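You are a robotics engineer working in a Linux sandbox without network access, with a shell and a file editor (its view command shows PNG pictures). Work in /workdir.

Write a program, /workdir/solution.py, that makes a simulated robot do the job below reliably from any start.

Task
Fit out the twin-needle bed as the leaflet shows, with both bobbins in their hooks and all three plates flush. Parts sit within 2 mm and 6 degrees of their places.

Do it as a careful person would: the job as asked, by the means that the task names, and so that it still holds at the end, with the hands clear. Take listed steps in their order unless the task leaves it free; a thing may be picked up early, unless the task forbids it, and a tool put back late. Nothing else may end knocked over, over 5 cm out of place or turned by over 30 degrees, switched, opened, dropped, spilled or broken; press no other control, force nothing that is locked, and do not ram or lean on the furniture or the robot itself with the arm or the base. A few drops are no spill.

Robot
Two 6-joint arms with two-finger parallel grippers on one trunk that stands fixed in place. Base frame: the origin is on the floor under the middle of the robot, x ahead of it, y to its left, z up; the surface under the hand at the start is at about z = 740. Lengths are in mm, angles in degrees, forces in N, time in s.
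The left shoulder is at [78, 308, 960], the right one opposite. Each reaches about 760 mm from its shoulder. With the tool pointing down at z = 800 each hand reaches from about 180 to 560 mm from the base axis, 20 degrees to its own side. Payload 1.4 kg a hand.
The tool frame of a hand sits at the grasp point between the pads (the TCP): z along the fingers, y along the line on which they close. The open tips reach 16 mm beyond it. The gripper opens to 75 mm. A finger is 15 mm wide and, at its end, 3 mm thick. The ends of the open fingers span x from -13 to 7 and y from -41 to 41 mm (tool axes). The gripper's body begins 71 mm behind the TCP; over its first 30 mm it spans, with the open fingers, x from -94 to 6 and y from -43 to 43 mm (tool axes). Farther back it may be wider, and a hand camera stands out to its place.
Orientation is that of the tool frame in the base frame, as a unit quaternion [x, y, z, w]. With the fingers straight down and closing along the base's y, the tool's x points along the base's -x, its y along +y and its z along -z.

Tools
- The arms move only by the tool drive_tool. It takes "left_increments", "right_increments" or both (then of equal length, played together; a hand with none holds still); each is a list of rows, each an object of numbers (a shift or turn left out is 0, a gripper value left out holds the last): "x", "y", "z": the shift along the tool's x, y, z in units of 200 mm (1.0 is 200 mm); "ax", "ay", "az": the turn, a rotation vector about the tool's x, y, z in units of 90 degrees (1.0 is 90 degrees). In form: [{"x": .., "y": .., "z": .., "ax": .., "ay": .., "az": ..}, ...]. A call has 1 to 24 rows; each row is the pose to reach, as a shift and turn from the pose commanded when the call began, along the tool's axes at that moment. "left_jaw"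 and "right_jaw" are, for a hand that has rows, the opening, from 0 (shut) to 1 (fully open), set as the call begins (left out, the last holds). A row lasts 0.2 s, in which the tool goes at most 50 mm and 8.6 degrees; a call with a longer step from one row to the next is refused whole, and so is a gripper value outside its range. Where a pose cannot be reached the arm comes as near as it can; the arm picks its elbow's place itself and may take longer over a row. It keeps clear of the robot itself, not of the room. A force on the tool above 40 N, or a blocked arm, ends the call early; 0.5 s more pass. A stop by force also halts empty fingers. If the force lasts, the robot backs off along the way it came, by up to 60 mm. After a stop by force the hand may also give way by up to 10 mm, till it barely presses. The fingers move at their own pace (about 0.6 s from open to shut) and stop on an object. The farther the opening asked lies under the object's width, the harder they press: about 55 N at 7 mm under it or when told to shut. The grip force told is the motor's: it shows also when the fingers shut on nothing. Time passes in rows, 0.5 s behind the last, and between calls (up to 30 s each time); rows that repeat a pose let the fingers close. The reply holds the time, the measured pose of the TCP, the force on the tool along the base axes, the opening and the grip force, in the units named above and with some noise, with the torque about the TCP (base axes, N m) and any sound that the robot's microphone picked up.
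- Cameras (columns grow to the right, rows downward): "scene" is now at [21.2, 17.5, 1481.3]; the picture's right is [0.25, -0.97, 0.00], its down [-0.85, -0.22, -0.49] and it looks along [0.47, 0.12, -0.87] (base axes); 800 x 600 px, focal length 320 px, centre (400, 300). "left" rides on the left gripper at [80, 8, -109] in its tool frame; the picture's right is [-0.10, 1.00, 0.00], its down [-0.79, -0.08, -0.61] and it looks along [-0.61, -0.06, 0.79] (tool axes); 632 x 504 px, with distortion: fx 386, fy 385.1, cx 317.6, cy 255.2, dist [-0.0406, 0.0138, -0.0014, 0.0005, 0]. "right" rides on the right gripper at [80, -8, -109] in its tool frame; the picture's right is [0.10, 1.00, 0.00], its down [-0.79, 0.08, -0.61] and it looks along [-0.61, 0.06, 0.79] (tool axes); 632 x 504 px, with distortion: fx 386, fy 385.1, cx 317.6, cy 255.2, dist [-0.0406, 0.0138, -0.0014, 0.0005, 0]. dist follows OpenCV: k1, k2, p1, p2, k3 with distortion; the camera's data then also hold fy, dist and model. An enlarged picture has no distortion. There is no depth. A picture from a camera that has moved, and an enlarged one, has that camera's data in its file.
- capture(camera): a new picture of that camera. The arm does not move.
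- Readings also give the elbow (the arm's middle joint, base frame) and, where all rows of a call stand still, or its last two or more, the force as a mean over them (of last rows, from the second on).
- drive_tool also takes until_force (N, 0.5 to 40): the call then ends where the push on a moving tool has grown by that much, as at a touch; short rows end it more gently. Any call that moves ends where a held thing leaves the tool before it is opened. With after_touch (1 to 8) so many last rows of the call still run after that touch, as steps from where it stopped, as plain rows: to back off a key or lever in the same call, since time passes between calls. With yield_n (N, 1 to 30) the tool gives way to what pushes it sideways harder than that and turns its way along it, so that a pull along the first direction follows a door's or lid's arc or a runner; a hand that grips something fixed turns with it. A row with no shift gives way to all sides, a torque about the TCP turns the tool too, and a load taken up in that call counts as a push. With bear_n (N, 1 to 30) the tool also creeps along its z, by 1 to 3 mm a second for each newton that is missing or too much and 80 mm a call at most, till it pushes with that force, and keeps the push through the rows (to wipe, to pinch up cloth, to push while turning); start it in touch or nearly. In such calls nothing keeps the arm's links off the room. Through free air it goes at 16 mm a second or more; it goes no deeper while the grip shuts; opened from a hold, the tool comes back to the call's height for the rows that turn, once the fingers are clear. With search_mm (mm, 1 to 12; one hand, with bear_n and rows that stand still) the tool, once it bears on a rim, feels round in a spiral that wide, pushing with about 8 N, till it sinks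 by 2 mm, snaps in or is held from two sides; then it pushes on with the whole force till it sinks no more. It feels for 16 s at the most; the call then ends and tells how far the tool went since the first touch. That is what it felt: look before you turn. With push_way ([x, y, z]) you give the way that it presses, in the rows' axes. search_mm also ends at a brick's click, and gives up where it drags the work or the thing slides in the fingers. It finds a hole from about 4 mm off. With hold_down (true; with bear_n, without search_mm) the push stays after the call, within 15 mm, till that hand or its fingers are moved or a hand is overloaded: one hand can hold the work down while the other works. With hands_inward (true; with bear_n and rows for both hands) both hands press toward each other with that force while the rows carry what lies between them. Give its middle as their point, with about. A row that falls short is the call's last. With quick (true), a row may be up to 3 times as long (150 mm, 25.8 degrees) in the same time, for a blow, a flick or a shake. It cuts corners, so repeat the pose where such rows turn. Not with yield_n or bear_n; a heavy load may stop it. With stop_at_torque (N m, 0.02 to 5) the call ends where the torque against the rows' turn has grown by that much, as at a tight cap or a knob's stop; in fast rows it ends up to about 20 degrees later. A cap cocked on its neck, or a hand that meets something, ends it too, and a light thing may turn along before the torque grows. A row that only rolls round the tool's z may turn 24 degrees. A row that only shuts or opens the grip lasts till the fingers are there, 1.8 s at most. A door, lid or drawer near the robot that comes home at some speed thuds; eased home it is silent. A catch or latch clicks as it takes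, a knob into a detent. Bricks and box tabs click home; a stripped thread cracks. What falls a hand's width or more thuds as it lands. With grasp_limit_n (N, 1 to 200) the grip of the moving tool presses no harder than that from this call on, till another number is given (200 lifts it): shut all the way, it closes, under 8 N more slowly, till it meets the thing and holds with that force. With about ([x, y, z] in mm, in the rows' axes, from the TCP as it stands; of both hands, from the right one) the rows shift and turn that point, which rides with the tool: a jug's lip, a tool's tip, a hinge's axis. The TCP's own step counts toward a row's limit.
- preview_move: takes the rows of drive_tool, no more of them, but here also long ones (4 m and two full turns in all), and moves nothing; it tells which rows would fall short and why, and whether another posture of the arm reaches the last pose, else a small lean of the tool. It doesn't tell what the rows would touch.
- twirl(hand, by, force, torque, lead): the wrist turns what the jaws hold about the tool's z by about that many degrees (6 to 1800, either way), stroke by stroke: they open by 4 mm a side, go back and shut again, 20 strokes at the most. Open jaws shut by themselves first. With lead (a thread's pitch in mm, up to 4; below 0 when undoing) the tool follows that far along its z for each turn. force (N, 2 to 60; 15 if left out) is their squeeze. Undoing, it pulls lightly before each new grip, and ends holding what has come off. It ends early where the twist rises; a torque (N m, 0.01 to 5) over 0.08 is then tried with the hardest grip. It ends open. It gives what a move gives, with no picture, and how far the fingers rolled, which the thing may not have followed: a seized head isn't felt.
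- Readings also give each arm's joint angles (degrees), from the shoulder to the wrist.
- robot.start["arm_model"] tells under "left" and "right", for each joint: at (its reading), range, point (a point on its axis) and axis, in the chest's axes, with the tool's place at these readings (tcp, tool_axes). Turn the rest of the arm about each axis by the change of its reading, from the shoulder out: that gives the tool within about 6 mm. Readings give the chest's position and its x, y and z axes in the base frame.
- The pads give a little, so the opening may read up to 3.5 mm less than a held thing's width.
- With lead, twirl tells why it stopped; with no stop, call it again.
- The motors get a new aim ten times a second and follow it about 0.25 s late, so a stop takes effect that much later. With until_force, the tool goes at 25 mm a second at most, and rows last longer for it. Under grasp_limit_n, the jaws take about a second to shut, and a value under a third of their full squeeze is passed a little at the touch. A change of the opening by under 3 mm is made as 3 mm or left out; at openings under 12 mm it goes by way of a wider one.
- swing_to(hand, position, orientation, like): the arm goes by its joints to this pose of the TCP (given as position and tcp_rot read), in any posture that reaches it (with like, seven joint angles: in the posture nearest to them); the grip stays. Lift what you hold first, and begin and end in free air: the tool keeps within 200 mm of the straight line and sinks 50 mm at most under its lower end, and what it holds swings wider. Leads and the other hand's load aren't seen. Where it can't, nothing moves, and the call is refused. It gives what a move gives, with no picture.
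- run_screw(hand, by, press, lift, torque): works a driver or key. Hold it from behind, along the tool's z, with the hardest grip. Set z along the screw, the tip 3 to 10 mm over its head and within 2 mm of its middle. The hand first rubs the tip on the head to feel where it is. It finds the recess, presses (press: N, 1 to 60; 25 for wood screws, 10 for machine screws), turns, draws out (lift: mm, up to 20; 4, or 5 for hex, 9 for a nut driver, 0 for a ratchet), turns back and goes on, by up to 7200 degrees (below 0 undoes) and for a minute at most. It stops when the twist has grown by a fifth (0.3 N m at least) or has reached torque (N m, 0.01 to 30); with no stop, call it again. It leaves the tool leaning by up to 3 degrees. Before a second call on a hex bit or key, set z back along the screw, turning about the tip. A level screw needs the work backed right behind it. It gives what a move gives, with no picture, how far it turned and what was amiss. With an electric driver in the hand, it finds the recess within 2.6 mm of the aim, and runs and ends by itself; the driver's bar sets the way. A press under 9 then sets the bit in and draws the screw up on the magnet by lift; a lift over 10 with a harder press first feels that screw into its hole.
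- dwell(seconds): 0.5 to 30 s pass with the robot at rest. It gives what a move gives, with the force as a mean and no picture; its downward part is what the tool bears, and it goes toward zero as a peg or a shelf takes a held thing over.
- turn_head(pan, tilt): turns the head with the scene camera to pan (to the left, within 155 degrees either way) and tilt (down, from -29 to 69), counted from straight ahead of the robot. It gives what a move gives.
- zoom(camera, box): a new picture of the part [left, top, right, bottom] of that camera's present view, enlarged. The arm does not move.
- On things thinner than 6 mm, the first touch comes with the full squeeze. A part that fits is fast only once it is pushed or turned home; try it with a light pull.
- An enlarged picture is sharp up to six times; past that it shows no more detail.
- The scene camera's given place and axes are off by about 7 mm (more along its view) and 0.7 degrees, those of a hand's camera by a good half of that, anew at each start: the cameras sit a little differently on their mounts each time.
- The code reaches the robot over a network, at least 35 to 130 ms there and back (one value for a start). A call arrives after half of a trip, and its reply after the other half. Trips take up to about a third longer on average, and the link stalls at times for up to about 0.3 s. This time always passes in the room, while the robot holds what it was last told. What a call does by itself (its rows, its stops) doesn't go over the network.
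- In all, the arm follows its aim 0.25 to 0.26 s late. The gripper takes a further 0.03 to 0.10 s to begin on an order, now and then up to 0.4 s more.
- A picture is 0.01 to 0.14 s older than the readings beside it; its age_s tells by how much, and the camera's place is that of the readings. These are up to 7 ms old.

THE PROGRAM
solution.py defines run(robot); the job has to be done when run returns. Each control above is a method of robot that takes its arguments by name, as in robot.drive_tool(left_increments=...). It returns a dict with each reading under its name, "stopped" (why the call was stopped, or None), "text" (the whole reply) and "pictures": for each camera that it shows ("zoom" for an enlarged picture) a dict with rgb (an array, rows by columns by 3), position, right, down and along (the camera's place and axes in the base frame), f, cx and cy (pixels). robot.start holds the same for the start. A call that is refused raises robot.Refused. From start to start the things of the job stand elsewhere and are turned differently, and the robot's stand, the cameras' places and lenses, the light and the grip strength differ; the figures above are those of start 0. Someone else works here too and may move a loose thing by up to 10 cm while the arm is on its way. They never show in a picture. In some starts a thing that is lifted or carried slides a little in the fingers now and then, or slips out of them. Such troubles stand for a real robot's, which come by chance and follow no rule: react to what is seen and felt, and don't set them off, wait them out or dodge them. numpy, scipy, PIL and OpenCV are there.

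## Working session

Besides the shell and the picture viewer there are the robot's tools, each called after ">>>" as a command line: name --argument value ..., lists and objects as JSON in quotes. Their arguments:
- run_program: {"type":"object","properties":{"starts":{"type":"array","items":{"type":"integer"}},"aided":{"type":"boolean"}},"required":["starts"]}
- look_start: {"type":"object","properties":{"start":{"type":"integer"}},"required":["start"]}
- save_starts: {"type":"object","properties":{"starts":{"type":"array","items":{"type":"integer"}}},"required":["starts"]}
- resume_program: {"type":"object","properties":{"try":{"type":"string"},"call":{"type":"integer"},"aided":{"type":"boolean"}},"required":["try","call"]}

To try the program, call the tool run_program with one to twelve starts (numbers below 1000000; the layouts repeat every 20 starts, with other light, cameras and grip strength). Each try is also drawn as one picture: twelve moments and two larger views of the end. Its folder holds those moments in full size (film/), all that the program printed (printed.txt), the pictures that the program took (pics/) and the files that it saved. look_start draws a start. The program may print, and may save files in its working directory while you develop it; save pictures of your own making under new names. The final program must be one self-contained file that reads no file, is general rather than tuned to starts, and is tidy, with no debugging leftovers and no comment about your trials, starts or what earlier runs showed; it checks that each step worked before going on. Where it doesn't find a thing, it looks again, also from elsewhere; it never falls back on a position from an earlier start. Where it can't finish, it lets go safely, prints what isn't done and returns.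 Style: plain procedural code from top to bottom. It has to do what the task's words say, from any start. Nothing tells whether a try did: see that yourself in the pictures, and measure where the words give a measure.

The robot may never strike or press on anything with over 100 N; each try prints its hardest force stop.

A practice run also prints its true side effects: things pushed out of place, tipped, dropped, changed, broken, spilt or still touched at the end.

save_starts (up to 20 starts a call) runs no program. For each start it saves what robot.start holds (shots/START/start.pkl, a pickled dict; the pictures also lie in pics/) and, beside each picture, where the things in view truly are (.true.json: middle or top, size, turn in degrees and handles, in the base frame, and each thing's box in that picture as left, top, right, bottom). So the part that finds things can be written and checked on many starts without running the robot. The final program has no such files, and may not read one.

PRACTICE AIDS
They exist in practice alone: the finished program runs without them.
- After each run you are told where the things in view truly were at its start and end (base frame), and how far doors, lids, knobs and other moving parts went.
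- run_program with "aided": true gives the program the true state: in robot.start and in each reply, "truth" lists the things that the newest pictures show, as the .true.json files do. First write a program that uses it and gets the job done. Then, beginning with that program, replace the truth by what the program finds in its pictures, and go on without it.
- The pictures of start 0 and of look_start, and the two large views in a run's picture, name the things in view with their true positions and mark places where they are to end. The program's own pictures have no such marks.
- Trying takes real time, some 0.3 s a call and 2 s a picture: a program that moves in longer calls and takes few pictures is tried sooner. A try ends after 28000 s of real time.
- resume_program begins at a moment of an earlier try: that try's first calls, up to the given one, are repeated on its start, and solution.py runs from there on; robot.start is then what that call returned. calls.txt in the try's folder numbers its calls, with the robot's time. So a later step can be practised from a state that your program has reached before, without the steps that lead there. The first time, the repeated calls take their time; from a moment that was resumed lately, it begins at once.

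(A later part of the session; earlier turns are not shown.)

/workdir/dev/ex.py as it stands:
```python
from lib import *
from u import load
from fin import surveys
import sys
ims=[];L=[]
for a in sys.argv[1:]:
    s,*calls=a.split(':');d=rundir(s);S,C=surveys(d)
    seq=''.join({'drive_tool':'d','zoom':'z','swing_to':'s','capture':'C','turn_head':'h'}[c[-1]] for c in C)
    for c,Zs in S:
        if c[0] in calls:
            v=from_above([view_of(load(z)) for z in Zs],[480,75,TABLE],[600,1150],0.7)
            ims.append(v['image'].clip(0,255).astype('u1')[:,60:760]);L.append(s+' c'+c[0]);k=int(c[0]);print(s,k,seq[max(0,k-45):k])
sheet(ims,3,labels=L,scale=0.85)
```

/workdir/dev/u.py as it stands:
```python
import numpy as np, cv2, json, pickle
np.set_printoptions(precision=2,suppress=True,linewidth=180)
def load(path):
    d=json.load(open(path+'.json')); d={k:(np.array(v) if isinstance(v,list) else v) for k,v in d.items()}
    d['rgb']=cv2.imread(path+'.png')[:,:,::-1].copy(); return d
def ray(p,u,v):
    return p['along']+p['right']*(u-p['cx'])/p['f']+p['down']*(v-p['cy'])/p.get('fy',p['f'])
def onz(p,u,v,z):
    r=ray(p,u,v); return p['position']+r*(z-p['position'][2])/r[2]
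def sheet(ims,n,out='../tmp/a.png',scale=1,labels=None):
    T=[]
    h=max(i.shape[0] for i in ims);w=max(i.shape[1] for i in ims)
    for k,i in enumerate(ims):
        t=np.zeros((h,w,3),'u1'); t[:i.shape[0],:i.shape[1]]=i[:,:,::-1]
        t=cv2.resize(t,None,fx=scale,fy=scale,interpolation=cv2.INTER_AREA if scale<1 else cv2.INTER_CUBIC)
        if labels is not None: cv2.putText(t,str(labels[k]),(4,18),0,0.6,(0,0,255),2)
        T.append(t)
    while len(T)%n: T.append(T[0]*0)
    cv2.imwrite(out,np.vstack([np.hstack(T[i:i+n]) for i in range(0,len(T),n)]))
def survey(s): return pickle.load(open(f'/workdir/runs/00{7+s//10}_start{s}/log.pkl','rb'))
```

View /workdir/tmp/a.png

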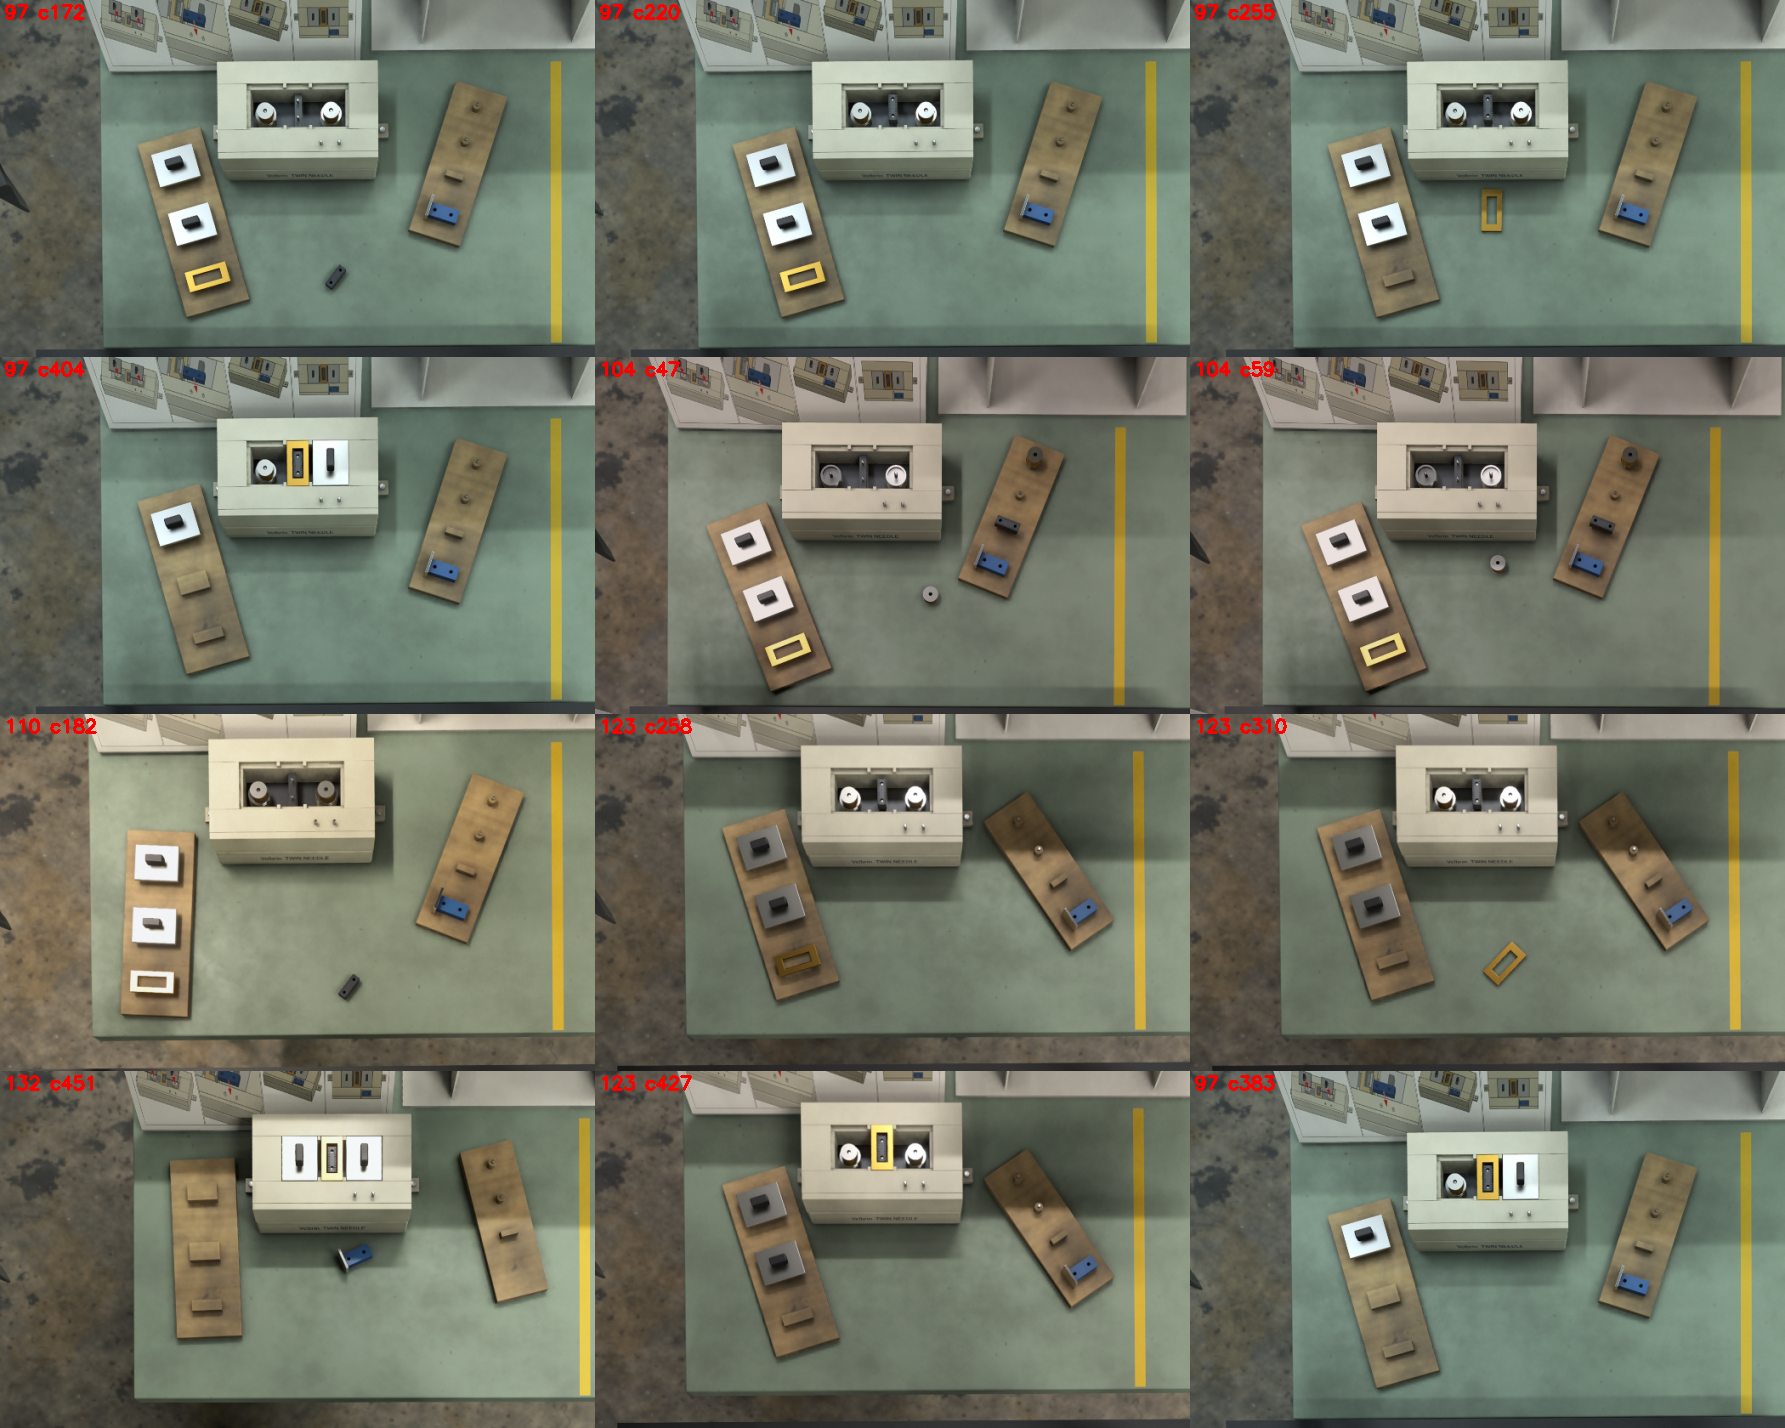

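>>> run_program --starts '[105,106,107,108,109,111,113,116,119,130,143,152]'

```text
start 105: the program ran to its end; ended at 519 s after 374 calls; force stops 0; side effects: none; picture: runs/038_start105/film.png
truly, at the start (base frame, mm): topstitch bobbin middle [503.0, -125.0, 762.0], turned -60.0 degrees; hook cover middle [459.0, 327.0, 765.0], turned -7.0 degrees; topstitch bobbin middle [555.0, -95.0, 762.0], turned -60.0 degrees; hook cover middle [558.0, 315.0, 765.0], turned -7.0 degrees; twin feed dog middle [451.0, -154.0, 762.0], turned 30.0 degrees; brass throat plate middle [370.0, 338.0, 759.0], turned -7.0 degrees; edge guide middle [394.0, -186.0, 758.0], turned -60.0 degrees; bobbin board middle [472.0, -142.0, 750.0], turned -60.0 degrees; plate board middle [469.0, 326.0, 748.0], turned -97.0 degrees; tension disc middle [550.0, -515.0, 759.0], turned -90.0 degrees
truly, at the end (base frame, mm): hook cover middle [550.0, 59.0, 804.0], turned -90.0 degrees; hook cover middle [550.0, 160.0, 804.0], turned -90.0 degrees; twin feed dog middle [550.0, 110.0, 794.0], turned 90.0 degrees; brass throat plate middle [550.0, 110.0, 798.0], turned -90.0 degrees; edge guide middle [491.0, 61.0, 809.0], turned -90.0 degrees; plate board middle [469.0, 326.0, 748.0], turned -97.0 degrees; tension disc middle [550.0, -515.0, 759.0], turned -90.0 degrees; tension disc middle [610.0, -515.0, 759.0], turned -90.0 degrees; bobbin board middle [472.0, -142.0, 750.0], turned -60.0 degrees; disc board middle [610.0, -575.0, 750.0], turned -90.0 degrees; felt washer middle [670.0, -515.0, 759.0], turned -90.0 degrees
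truly, parts that move: blue kit box lid flap turns from 90 (shut) to 0 (open) degrees: 0 at the start, 0 to 0 on the way, 0 at the end
The bed is fitted out.

start 106: the program ran to its end; ended at 506 s after 349 calls; force stops 0; side effects: none; picture: runs/038_start106/film.png
truly, at the start (base frame, mm): topstitch bobbin middle [435.0, -122.0, 762.0], turned -69.0 degrees; hook cover middle [389.0, 310.0, 765.0], turned 5.0 degrees; topstitch bobbin middle [491.0, -101.0, 762.0], turned -69.0 degrees; hook cover middle [489.0, 319.0, 765.0], turned 5.0 degrees; twin feed dog middle [379.0, -144.0, 762.0], turned 21.0 degrees; brass throat plate middle [299.0, 303.0, 759.0], turned 5.0 degrees; edge guide middle [318.0, -167.0, 758.0], turned -69.0 degrees; bobbin board middle [402.0, -135.0, 750.0], turned -69.0 degrees; plate board middle [399.0, 311.0, 748.0], turned -85.0 degrees; tension disc middle [550.0, -515.0, 759.0], turned -90.0 degrees
truly, at the end (base frame, mm): topstitch bobbin middle [550.0, 162.0, 787.0], turned -25.0 degrees; hook cover middle [550.0, 160.0, 804.0], turned 90.0 degrees; hook cover middle [550.0, 59.0, 804.0], turned 90.0 degrees; twin feed dog middle [550.0, 110.0, 794.0], turned 90.0 degrees; brass throat plate middle [550.0, 110.0, 798.0], turned 90.0 degrees; edge guide middle [491.0, 60.0, 809.0], turned -90.0 degrees; plate board middle [399.0, 311.0, 748.0], turned -85.0 degrees; tension disc middle [550.0, -515.0, 759.0], turned -90.0 degrees; tension disc middle [610.0, -515.0, 759.0], turned -90.0 degrees; bobbin board middle [402.0, -134.0, 750.0], turned -68.0 degrees; disc board middle [610.0, -575.0, 750.0], turned -90.0 degrees; felt washer middle [670.0, -515.0, 759.0], turned -90.0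 degrees
truly, parts that move: blue kit box lid flap turns from 90 (shut) to 0 (open) degrees: 0 at the start, 0 to 0 on the way, 0 at the end
The bed is fitted out.

start 107: the program ran to its end; ended at 691 s after 455 calls; force stops 0; side effects: none; picture: runs/038_start107/film.png
truly, at the start (base frame, mm): topstitch bobbin middle [529.0, -139.0, 762.0], turned -90.0 degrees; hook cover middle [389.0, 401.0, 765.0], turned 5.0 degrees; topstitch bobbin middle [589.0, -139.0, 762.0], turned -90.0 degrees; hook cover middle [488.0, 410.0, 765.0], turned 5.0 degrees; twin feed dog middle [469.0, -139.0, 762.0], turned 0.0 degrees; brass throat plate middle [299.0, 393.0, 759.0], turned 5.0 degrees; edge guide middle [404.0, -138.0, 758.0], turned -90.0 degrees; plate board middle [399.0, 402.0, 748.0], turned -85.0 degrees; bobbin board middle [494.0, -139.0, 750.0], turned -90.0 degrees
truly, at the end (base frame, mm): hook cover middle [550.0, 109.0, 804.0], turned -90.0 degrees; hook cover middle [550.0, 210.0, 804.0], turned -90.0 degrees; twin feed dog middle [550.0, 160.0, 794.0], turned 90.0 degrees; brass throat plate middle [550.0, 160.0, 798.0], turned -90.0 degrees; edge guide middle [491.0, 111.0, 809.0], turned -90.0 degrees; plate board middle [399.0, 402.0, 748.0], turned -85.0 degrees; tension disc middle [550.0, -465.0, 759.0], turned -90.0 degrees; tension disc middle [610.0, -465.0, 759.0], turned -90.0 degrees; disc board middle [610.0, -525.0, 750.0], turned -90.0 degrees; bobbin board middle [494.0, -140.0, 750.0], turned -90.0 degrees; felt washer middle [670.0, -465.0, 759.0], turned -90.0 degrees
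truly, parts that move: blue kit box lid flap turns from 90 (shut) to 0 (open) degrees: 0 at the start, 0 to 0 on the way, 0 at the end
The bed is fitted out.

start 108: the program ran to its end; ended at 526 s after 360 calls; force stops 0; side effects: none; picture: runs/038_start108/film.png
truly, at the start (base frame, mm): topstitch bobbin middle [427.0, -164.0, 762.0], turned -118.0 degrees; hook cover middle [385.0, 325.0, 765.0], turned -2.0 degrees; topstitch bobbin middle [480.0, -193.0, 762.0], turned -118.0 degrees; hook cover middle [485.0, 321.0, 765.0], turned -2.0 degrees; twin feed dog middle [374.0, -136.0, 762.0], turned -28.0 degrees; brass throat plate middle [295.0, 328.0, 759.0], turned -2.0 degrees; edge guide middle [317.0, -105.0, 758.0], turned -118.0 degrees; bobbin board middle [396.0, -148.0, 750.0], turned -118.0 degrees; plate board middle [395.0, 325.0, 748.0], turned -92.0 degrees; tension disc middle [550.0, -515.0, 759.0], turned -90.0 degrees
truly, at the end (base frame, mm): topstitch bobbin middle [550.0, 162.0, 787.0], turned -75.0 degrees; hook cover middle [550.0, 160.0, 804.0], turned -90.0 degrees; topstitch bobbin middle [549.0, 58.0, 787.0], turned -84.0 degrees; hook cover middle [550.0, 59.0, 804.0], turned -90.0 degrees; twin feed dog middle [550.0, 110.0, 794.0], turned 90.0 degrees; brass throat plate middle [550.0, 110.0, 798.0], turned -90.0 degrees; edge guide middle [491.0, 61.0, 809.0], turned -90.0 degrees; plate board middle [395.0, 325.0, 748.0], turned -92.0 degrees; tension disc middle [550.0, -515.0, 759.0], turned -90.0 degrees; bobbin board middle [396.0, -148.0, 750.0], turned -118.0 degrees; tension disc middle [610.0, -515.0, 759.0], turned -90.0 degrees; disc board middle [610.0, -575.0, 750.0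], turned -90.0 degrees; felt washer middle [670.0, -515.0, 759.0], turned -90.0 degrees
truly, parts that move: blue kit box lid flap turns from 90 (shut) to 0 (open) degrees: 0 at the start, 0 to 0 on the way, 0 at the end
The bed is fitted out.

start 109: the program ran to its end; ended at 491 s after 345 calls; force stops 0; side effects: none; picture: runs/038_start109/film.png
truly, at the start (base frame, mm): topstitch bobbin middle [449.0, -145.0, 762.0], turned -84.0 degrees; hook cover middle [448.0, 337.0, 765.0], turned 15.0 degrees; topstitch bobbin middle [508.0, -139.0, 762.0], turned -84.0 degrees; hook cover middle [545.0, 363.0, 765.0], turned 15.0 degrees; twin feed dog middle [389.0, -150.0, 762.0], turned 6.0 degrees; brass throat plate middle [361.0, 315.0, 759.0], turned 15.0 degrees; edge guide middle [324.0, -156.0, 758.0], turned -84.0 degrees; bobbin board middle [414.0, -148.0, 750.0], turned -84.0 degrees; plate board middle [458.0, 340.0, 748.0], turned -75.0 degrees; tension disc middle [550.0, -515.0, 759.0], turned -90.0 degrees; tension disc middle [610.0, -515.0, 759.0], turned -90.0 degrees
truly, at the end (base frame, mm): hook cover middle [550.0, 59.0, 804.0], turned -90.0 degrees; hook cover middle [550.0, 160.0, 804.0], turned 90.0 degrees; twin feed dog middle [550.0, 110.0, 794.0], turned 90.0 degrees; brass throat plate middle [550.0, 110.0, 798.0], turned -90.0 degrees; edge guide middle [491.0, 60.0, 809.0], turned -90.0 degrees; plate board middle [458.0, 340.0, 748.0], turned -75.0 degrees; tension disc middle [550.0, -515.0, 759.0], turned -90.0 degrees; bobbin board middle [414.0, -148.0, 750.0], turned -84.0 degrees; tension disc middle [610.0, -515.0, 759.0], turned -90.0 degrees; disc board middle [610.0, -575.0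, 750.0], turned -90.0 degrees; felt washer middle [670.0, -515.0, 759.0], turned -90.0 degrees
truly, parts that move: blue kit box lid flap turns from 90 (shut) to 0 (open) degrees: 0 at the start, 0 to 0 on the way, 0 at the end
The bed is fitted out.

start 111: the program ran to its end; ended at 559 s after 378 calls; force stops 0; side effects: none; picture: runs/038_start111/film.png
truly, at the start (base frame, mm): topstitch bobbin middle [488.0, 4.0, 762.0], turned -97.0 degrees; hook cover middle [434.0, 427.0, 765.0], turned 10.0 degrees; topstitch bobbin middle [548.0, -3.0, 762.0], turned -97.0 degrees; hook cover middle [533.0, 444.0, 765.0], turned 10.0 degrees; twin feed dog middle [429.0, 11.0, 762.0], turned -7.0 degrees; brass throat plate middle [346.0, 411.0, 759.0], turned 10.0 degrees; edge guide middle [364.0, 20.0, 758.0], turned -97.0 degrees; bobbin board middle [454.0, 8.0, 750.0], turned -97.0 degrees; plate board middle [444.0, 429.0, 748.0], turned -80.0 degrees; leaflet middle [749.0, 320.0, 873.0], turned -90.0 degrees
truly, at the end (base frame, mm): topstitch bobbin middle [550.0, 262.0, 787.0], turned -58.0 degrees; hook cover middle [550.0, 159.0, 804.0], turned -90.0 degrees; topstitch bobbin middle [549.0, 158.0, 787.0], turned -93.0 degrees; hook cover middle [550.0, 261.0, 804.0], turned -90.0 degrees; twin feed dog middle [550.0, 210.0, 794.0], turned 90.0 degrees; brass throat plate middle [550.0, 210.0, 798.0], turned -90.0 degrees; edge guide middle [491.0, 161.0, 809.0], turned -90.0 degrees; plate board middle [444.0, 429.0, 748.0], turned -80.0 degrees; tension disc middle [550.0, -415.0, 759.0], turned -90.0 degrees; tension disc middle [610.0, -415.0, 759.0], turned -90.0 degrees; disc board middle [610.0, -475.0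, 750.0], turned -90.0 degrees; felt washer middle [670.0, -415.0, 759.0], turned -90.0 degrees
truly, parts that move: blue kit box lid flap turns from 90 (shut) to 0 (open) degrees: 0 at the start, 0 to 0 on the way, 0 at the end
The bed is fitted out.

start 113: the program ran to its end; ended at 630 s after 422 calls; force stops 0; side effects: none; picture: runs/038_start113/film.png
truly, at the start (base frame, mm): topstitch bobbin middle [546.0, -160.0, 762.0], turned -119.0 degrees; hook cover middle [445.0, 319.0, 765.0], turned -3.0 degrees; topstitch bobbin middle [599.0, -189.0, 762.0], turned -119.0 degrees; hook cover middle [545.0, 313.0, 765.0], turned -3.0 degrees; twin feed dog middle [494.0, -131.0, 762.0], turned -29.0 degrees; brass throat plate middle [355.0, 324.0, 759.0], turned -3.0 degrees; edge guide middle [438.0, -98.0, 758.0], turned -119.0 degrees; bobbin board middle [516.0, -143.0, 750.0], turned -119.0 degrees; plate board middle [455.0, 318.0, 748.0], turned -93.0 degrees
truly, at the end (base frame, mm): hook cover middle [550.0, 60.0, 804.0], turned 90.0 degrees; hook cover middle [550.0, 161.0, 804.0], turned -90.0 degrees; twin feed dog middle [550.0, 110.0, 794.0], turned 90.0 degrees; brass throat plate middle [550.0, 110.0, 798.0], turned -90.0 degrees; edge guide middle [491.0, 61.0, 809.0], turned -90.0 degrees; plate board middle [455.0, 318.0, 748.0], turned -93.0 degrees; tension disc middle [550.0, -515.0, 759.0], turned -90.0 degrees; tension disc middle [610.0, -515.0, 759.0], turned -90.0 degrees; disc board middle [610.0, -575.0, 750.0], turned -90.0 degrees; bobbin board middle [516.0, -143.0, 750.0], turned -119.0 degrees; felt washer middle [670.0, -515.0, 759.0], turned -90.0 degrees
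truly, parts that move: blue kit box lid flap turns from 90 (shut) to 0 (open) degrees: 0 at the start, 0 to 0 on the way, 0 at the end
The bed is fitted out.

start 116: the program ran to its end; ended at 642 s after 422 calls; force stops 0; side effects: none; picture: runs/038_start116/film.png
truly, at the start (base frame, mm): topstitch bobbin middle [512.0, -153.0, 762.0], turned -90.0 degrees; hook cover middle [352.0, 339.0, 765.0], turned -6.0 degrees; topstitch bobbin middle [572.0, -154.0, 762.0], turned -90.0 degrees; hook cover middle [451.0, 328.0, 765.0], turned -6.0 degrees; twin feed dog middle [452.0, -153.0, 762.0], turned 0.0 degrees; brass throat plate middle [262.0, 348.0, 759.0], turned -6.0 degrees; edge guide middle [387.0, -152.0, 758.0], turned -90.0 degrees; plate board middle [362.0, 338.0, 748.0], turned -96.0 degrees; bobbin board middle [477.0, -153.0, 750.0], turned -90.0 degrees; tension disc middle [550.0, -515.0, 759.0], turned -90.0 degrees
truly, at the end (base frame, mm): hook cover middle [550.0, 59.0, 804.0], turned -90.0 degrees; hook cover middle [550.0, 160.0, 804.0], turned -90.0 degrees; twin feed dog middle [550.0, 110.0, 794.0], turned 90.0 degrees; brass throat plate middle [550.0, 110.0, 798.0], turned -90.0 degrees; edge guide middle [491.0, 61.0, 809.0], turned -90.0 degrees; plate board middle [362.0, 338.0, 748.0], turned -96.0 degrees; tension disc middle [550.0, -515.0, 759.0], turned -90.0 degrees; tension disc middle [610.0, -515.0, 759.0], turned -90.0 degrees; bobbin board middle [477.0, -153.0, 750.0], turned -90.0 degrees; disc board middle [610.0, -575.0, 750.0], turned -90.0 degrees; felt washer middle [670.0, -515.0, 759.0], turned -90.0 degrees
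truly, parts that move: blue kit box lid flap turns from 90 (shut) to 0 (open) degrees: 0 at the start, 0 to 0 on the way, 0 at the end
The bed is fitted out.

start 119: the program ran to its end; ended at 717 s after 505 calls; force stops 0; side effects: none; picture: runs/038_start119/film.png
truly, at the start (base frame, mm): topstitch bobbin middle [485.0, -241.0, 762.0], turned -82.0 degrees; hook cover middle [426.0, 276.0, 765.0], turned -1.0 degrees; topstitch bobbin middle [545.0, -233.0, 762.0], turned -82.0 degrees; hook cover middle [525.0, 274.0, 765.0], turned -1.0 degrees; twin feed dog middle [426.0, -249.0, 762.0], turned 8.0 degrees; brass throat plate middle [336.0, 278.0, 759.0], turned -1.0 degrees; edge guide middle [361.0, -257.0, 758.0], turned -82.0 degrees; plate board middle [435.0, 276.0, 748.0], turned -91.0 degrees; bobbin board middle [451.0, -245.0, 750.0], turned -82.0 degrees
truly, at the end (base frame, mm): hook cover middle [550.0, -40.0, 804.0], turned -90.0 degrees; hook cover middle [550.0, 60.0, 804.0], turned -90.0 degrees; twin feed dog middle [550.0, 10.0, 794.0], turned -90.0 degrees; brass throat plate middle [550.0, 10.0, 798.0], turned -90.0 degrees; edge guide middle [491.0, -39.0, 809.0], turned -90.0 degrees; plate board middle [435.0, 276.0, 748.0], turned -91.0 degrees; bobbin board middle [451.0, -245.0, 750.0], turned -82.0 degrees; tension disc middle [550.0, -615.0, 759.0], turned -90.0 degrees; tension disc middle [610.0, -615.0, 759.0], turned -90.0 degrees; disc board middle [610.0, -675.0, 750.0], turned -90.0 degrees; felt washer middle [670.0, -615.0, 759.0], turned -90.0 degrees
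truly, parts that move: blue kit box lid flap turns from 90 (shut) to 0 (open) degrees: 0 at the start, 0 to 0 on the way, 0 at the end
The bed is fitted out.

start 130: the program ran to its end; ended at 637 s after 426 calls; force stops 0; side effects: none; picture: runs/038_start130/film.png
truly, at the start (base frame, mm): topstitch bobbin middle [556.0, -237.0, 762.0], turned -111.0 degrees; hook cover middle [411.0, 286.0, 765.0], turned -3.0 degrees; topstitch bobbin middle [611.0, -258.0, 762.0], turned -111.0 degrees; hook cover middle [511.0, 281.0, 765.0], turned -3.0 degrees; twin feed dog middle [500.0, -215.0, 762.0], turned -21.0 degrees; brass throat plate middle [322.0, 290.0, 759.0], turned -3.0 degrees; edge guide middle [439.0, -191.0, 758.0], turned -111.0 degrees; plate board middle [421.0, 285.0, 748.0], turned -93.0 degrees; bobbin board middle [523.0, -224.0, 750.0], turned -111.0 degrees
truly, at the end (base frame, mm): hook cover middle [600.0, 9.0, 804.0], turned 90.0 degrees; hook cover middle [600.0, 110.0, 804.0], turned 90.0 degrees; twin feed dog middle [600.0, 60.0, 794.0], turned 91.0 degrees; brass throat plate middle [600.0, 60.0, 798.0], turned 90.0 degrees; edge guide middle [541.0, 10.0, 809.0], turned -90.0 degrees; plate board middle [421.0, 285.0, 748.0], turned -93.0 degrees; bobbin board middle [523.0, -224.0, 750.0], turned -111.0 degrees; tension disc middle [600.0, -565.0, 759.0], turned -90.0 degrees; tension disc middle [660.0, -565.0, 759.0], turned -90.0 degrees
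truly, parts that move: blue kit box lid flap turns from 90 (shut) to 0 (open) degrees: 0 at the start, 0 to 0 on the way, 0 at the end
The bed is fitted out.

start 143: the program ran to its end; ended at 614 s after 398 calls; force stops 0; side effects: none; picture: runs/038_start143/film.png
truly, at the start (base frame, mm): topstitch bobbin middle [539.0, -195.0, 762.0], turned -56.0 degrees; hook cover middle [444.0, 232.0, 765.0], turned 17.0 degrees; topstitch bobbin middle [588.0, -161.0, 762.0], turned -56.0 degrees; hook cover middle [540.0, 262.0, 765.0], turned 17.0 degrees; twin feed dog middle [489.0, -229.0, 762.0], turned 34.0 degrees; brass throat plate middle [358.0, 206.0, 759.0], turned 17.0 degrees; edge guide middle [435.0, -264.0, 758.0], turned -56.0 degrees; plate board middle [454.0, 235.0, 748.0], turned -73.0 degrees; bobbin board middle [509.0, -215.0, 750.0], turned -56.0 degrees
truly, at the end (base frame, mm): hook cover middle [600.0, 9.0, 804.0], turned 90.0 degrees; hook cover middle [600.0, 110.0, 804.0], turned 90.0 degrees; twin feed dog middle [600.0, 60.0, 794.0], turned 90.0 degrees; brass throat plate middle [600.0, 60.0, 798.0], turned 90.0 degrees; edge guide middle [541.0, 10.0, 809.0], turned -90.0 degrees; plate board middle [454.0, 235.0, 748.0], turned -73.0 degrees; bobbin board middle [509.0, -214.0, 750.0], turned -56.0 degrees; tension disc middle [600.0, -565.0, 759.0], turned -90.0 degrees; tension disc middle [660.0, -565.0, 759.0], turned -90.0 degrees
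truly, parts that move: blue kit box lid flap turns from 90 (shut) to 0 (open) degrees: 0 at the start, 0 to 0 on the way, 0 at the end
The bed is fitted out.

start 152: the program ran to its end; ended at 708 s after 472 calls; force stops 0; side effects: none; picture: runs/038_start152/film.png
truly, at the start (base frame, mm): topstitch bobbin middle [570.0, -271.0, 762.0], turned -76.0 degrees; hook cover middle [482.0, 223.0, 765.0], turned 2.0 degrees; topstitch bobbin middle [629.0, -257.0, 762.0], turned -76.0 degrees; hook cover middle [581.0, 227.0, 765.0], turned 2.0 degrees; twin feed dog middle [512.0, -286.0, 762.0], turned 14.0 degrees; brass throat plate middle [392.0, 220.0, 759.0], turned 2.0 degrees; edge guide middle [449.0, -301.0, 758.0], turned -76.0 degrees; plate board middle [492.0, 223.0, 748.0], turned -88.0 degrees; bobbin board middle [536.0, -280.0, 750.0], turned -76.0 degrees
truly, at the end (base frame, mm): hook cover middle [600.0, -40.0, 804.0], turned -90.0 degrees; hook cover middle [600.0, 60.0, 804.0], turned -90.0 degrees; twin feed dog middle [600.0, 10.0, 794.0], turned 90.0 degrees; brass throat plate middle [600.0, 10.0, 798.0], turned 90.0 degrees; edge guide middle [541.0, -39.0, 809.0], turned -90.0 degrees; plate board middle [492.0, 223.0, 748.0], turned -88.0 degrees; bobbin board middle [536.0, -280.0, 750.0], turned -76.0 degrees; tension disc middle [600.0, -615.0, 759.0], turned -90.0 degrees
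truly, parts that move: blue kit box lid flap turns from 90 (shut) to 0 (open) degrees: 0 at the start, 0 to 0 on the way, 0 at the end
The bed is fitted out.
```

```bash
cd /workdir/dev && python fin.py 105:550:110 106:550:110 107:550:160 108:550:110 109:550:110 111:550:210 113:550:110 116:550:110 119:550:10 130:600:60 143:600:60 152:600:10
```

```text
105 surveys at [8, 26, 74, 123, 166, 204, 266, 317, 368] | call 204 sup 0.78 [ 0.4  0.6 -0. ] tilt 0.3 sup 0.76 [ 0. -0. -0.] tilt 0.4
106 surveys at [8, 26, 69, 112, 153, 207, 254, 294, 343] | call 207 sup 0.78 [ 0.1  0.2 -0.1] tilt 0.2 sup 0.82 [ 0.2  0.3 -0.1] tilt 0.2
107 surveys at [8, 26, 87, 150, 213, 272, 323, 395, 449] | call 272 sup 0.74 [ 0.2  0.6 -0.1] tilt 0.7 sup 0.70 [-0.  -0.  -0.1] tilt 0.6
108 surveys at [8, 26, 70, 114, 166, 211, 262, 311, 354] | call 211 sup 0.76 [ 0.3  0.  -0. ] tilt 0.4 sup 0.69 [-0.   0.3 -0.1] tilt 0.3
109 surveys at [8, 26, 64, 110, 156, 196, 240, 289, 339] | call 196 sup 0.82 [ 0.1  0.4 -0.1] tilt 0.0 sup 0.74 [-0.  -0.2 -0.1] tilt 0.2
111 surveys at [8, 26, 65, 104, 166, 215, 267, 321, 372] | call 215 sup 0.75 [ 0.3  0.1 -0.1] tilt 0.5 sup 0.74 [ 0.2  0.2 -0.1] tilt 0.7
113 surveys at [8, 26, 88, 152, 223, 264, 320, 369, 416] | call 264 sup 0.77 [ 0.2  0.3 -0.1] tilt 0.5 sup 0.70 [-0.   0.2 -0.1] tilt 0.3
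116 surveys at [8, 26, 50, 98, 147, 213, 260, 303, 360, 416] | call 260 sup 0.77 [ 0.3  0.5 -0. ] tilt 0.6 sup 0.66 [ 0.2  0.6 -0. ] tilt 0.4
119 surveys at [8, 25, 75, 125, 181, 311, 401, 463, 499] | call 311 sup 0.79 [0.8 0.4 0. ] tilt 0.5 sup 0.73 [-0.  -0.2  0. ] tilt 0.9
130 surveys at [8, 26, 85, 142, 199, 242, 321, 367, 420] | call 242 sup 0.71 [ 0.9  0.3 -0. ] tilt 0.7 sup 0.61 [ 0.4  0.4 -0. ] tilt 0.5
143 surveys at [8, 26, 82, 142, 209, 266, 306, 351, 392] | call 266 sup 0.82 [ 0.2  0.1 -0. ] tilt 0.3 sup 0.80 [ 0.2 -0.3 -0. ] tilt 0.5
152 surveys at [8, 26, 91, 134, 197, 250, 328, 407, 466] | call 250 sup 0.73 [ 0.4  0.6 -0.1] tilt 0.3 sup 0.68 [ 0.6  0.4 -0. ] tilt 0.3
```

View /workdir/tmp/a.png

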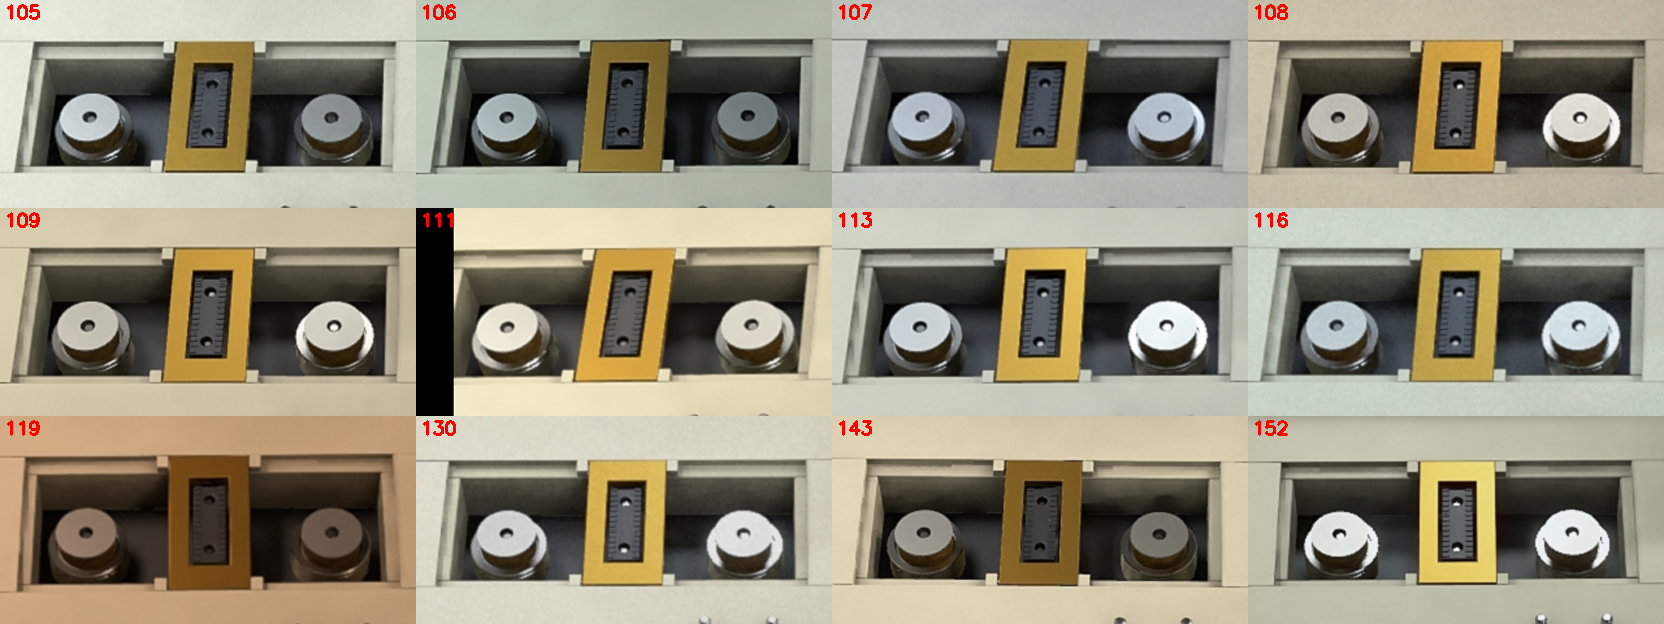

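```bash
cd /workdir/dev && python ex.py 116:26:50:98 && cd .. && cmp solution.py tmp/final_v7.py && cmp solution.py runs/038_start116/solution.py && echo same
```

```text
116 26 sshdsdsCzzzzzzdzzdsddzzdsC
116 50 dsCzzzzzzdzzdsddzzdsCzzzzzzdzdzdddzdzddddsdsC
116 98 zzzddzdzdzdddddzdzdddzzdddddddzzdzzdzzddzzdsC
same
```

View /workdir/tmp/a.png

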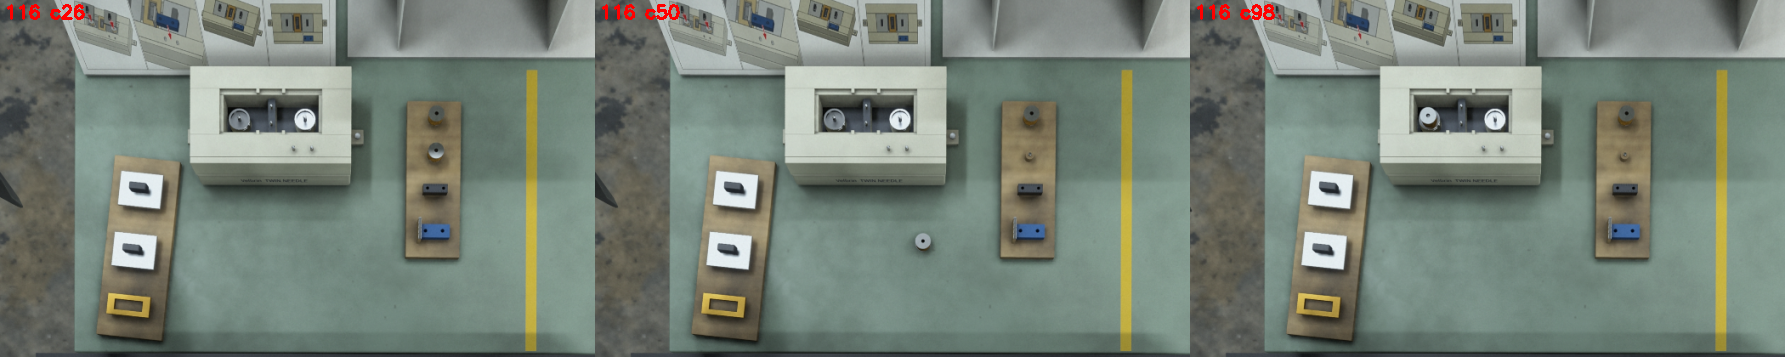

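View /workdir/runs/038_start119/film.png

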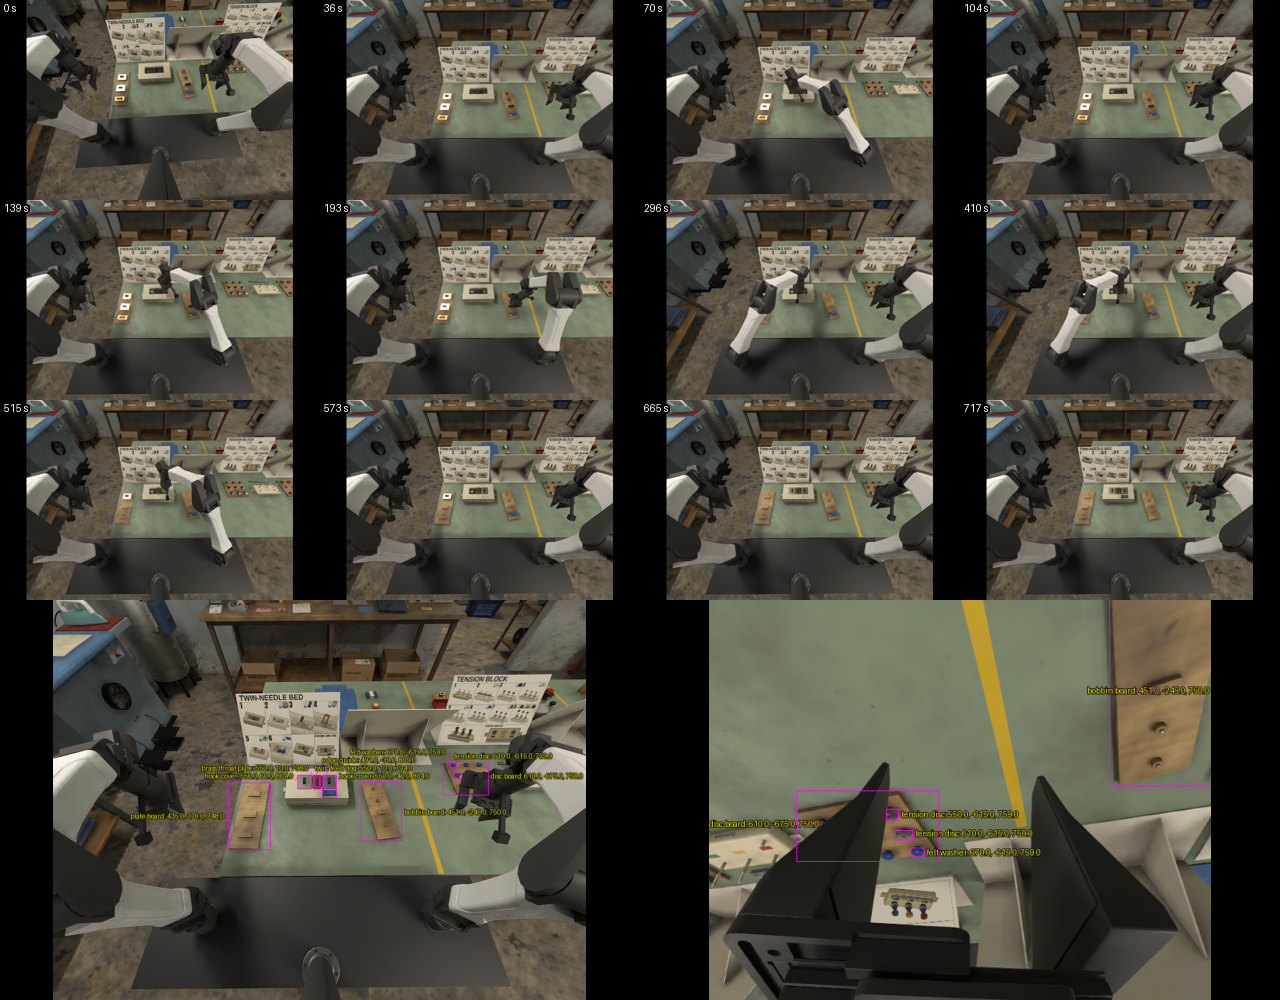

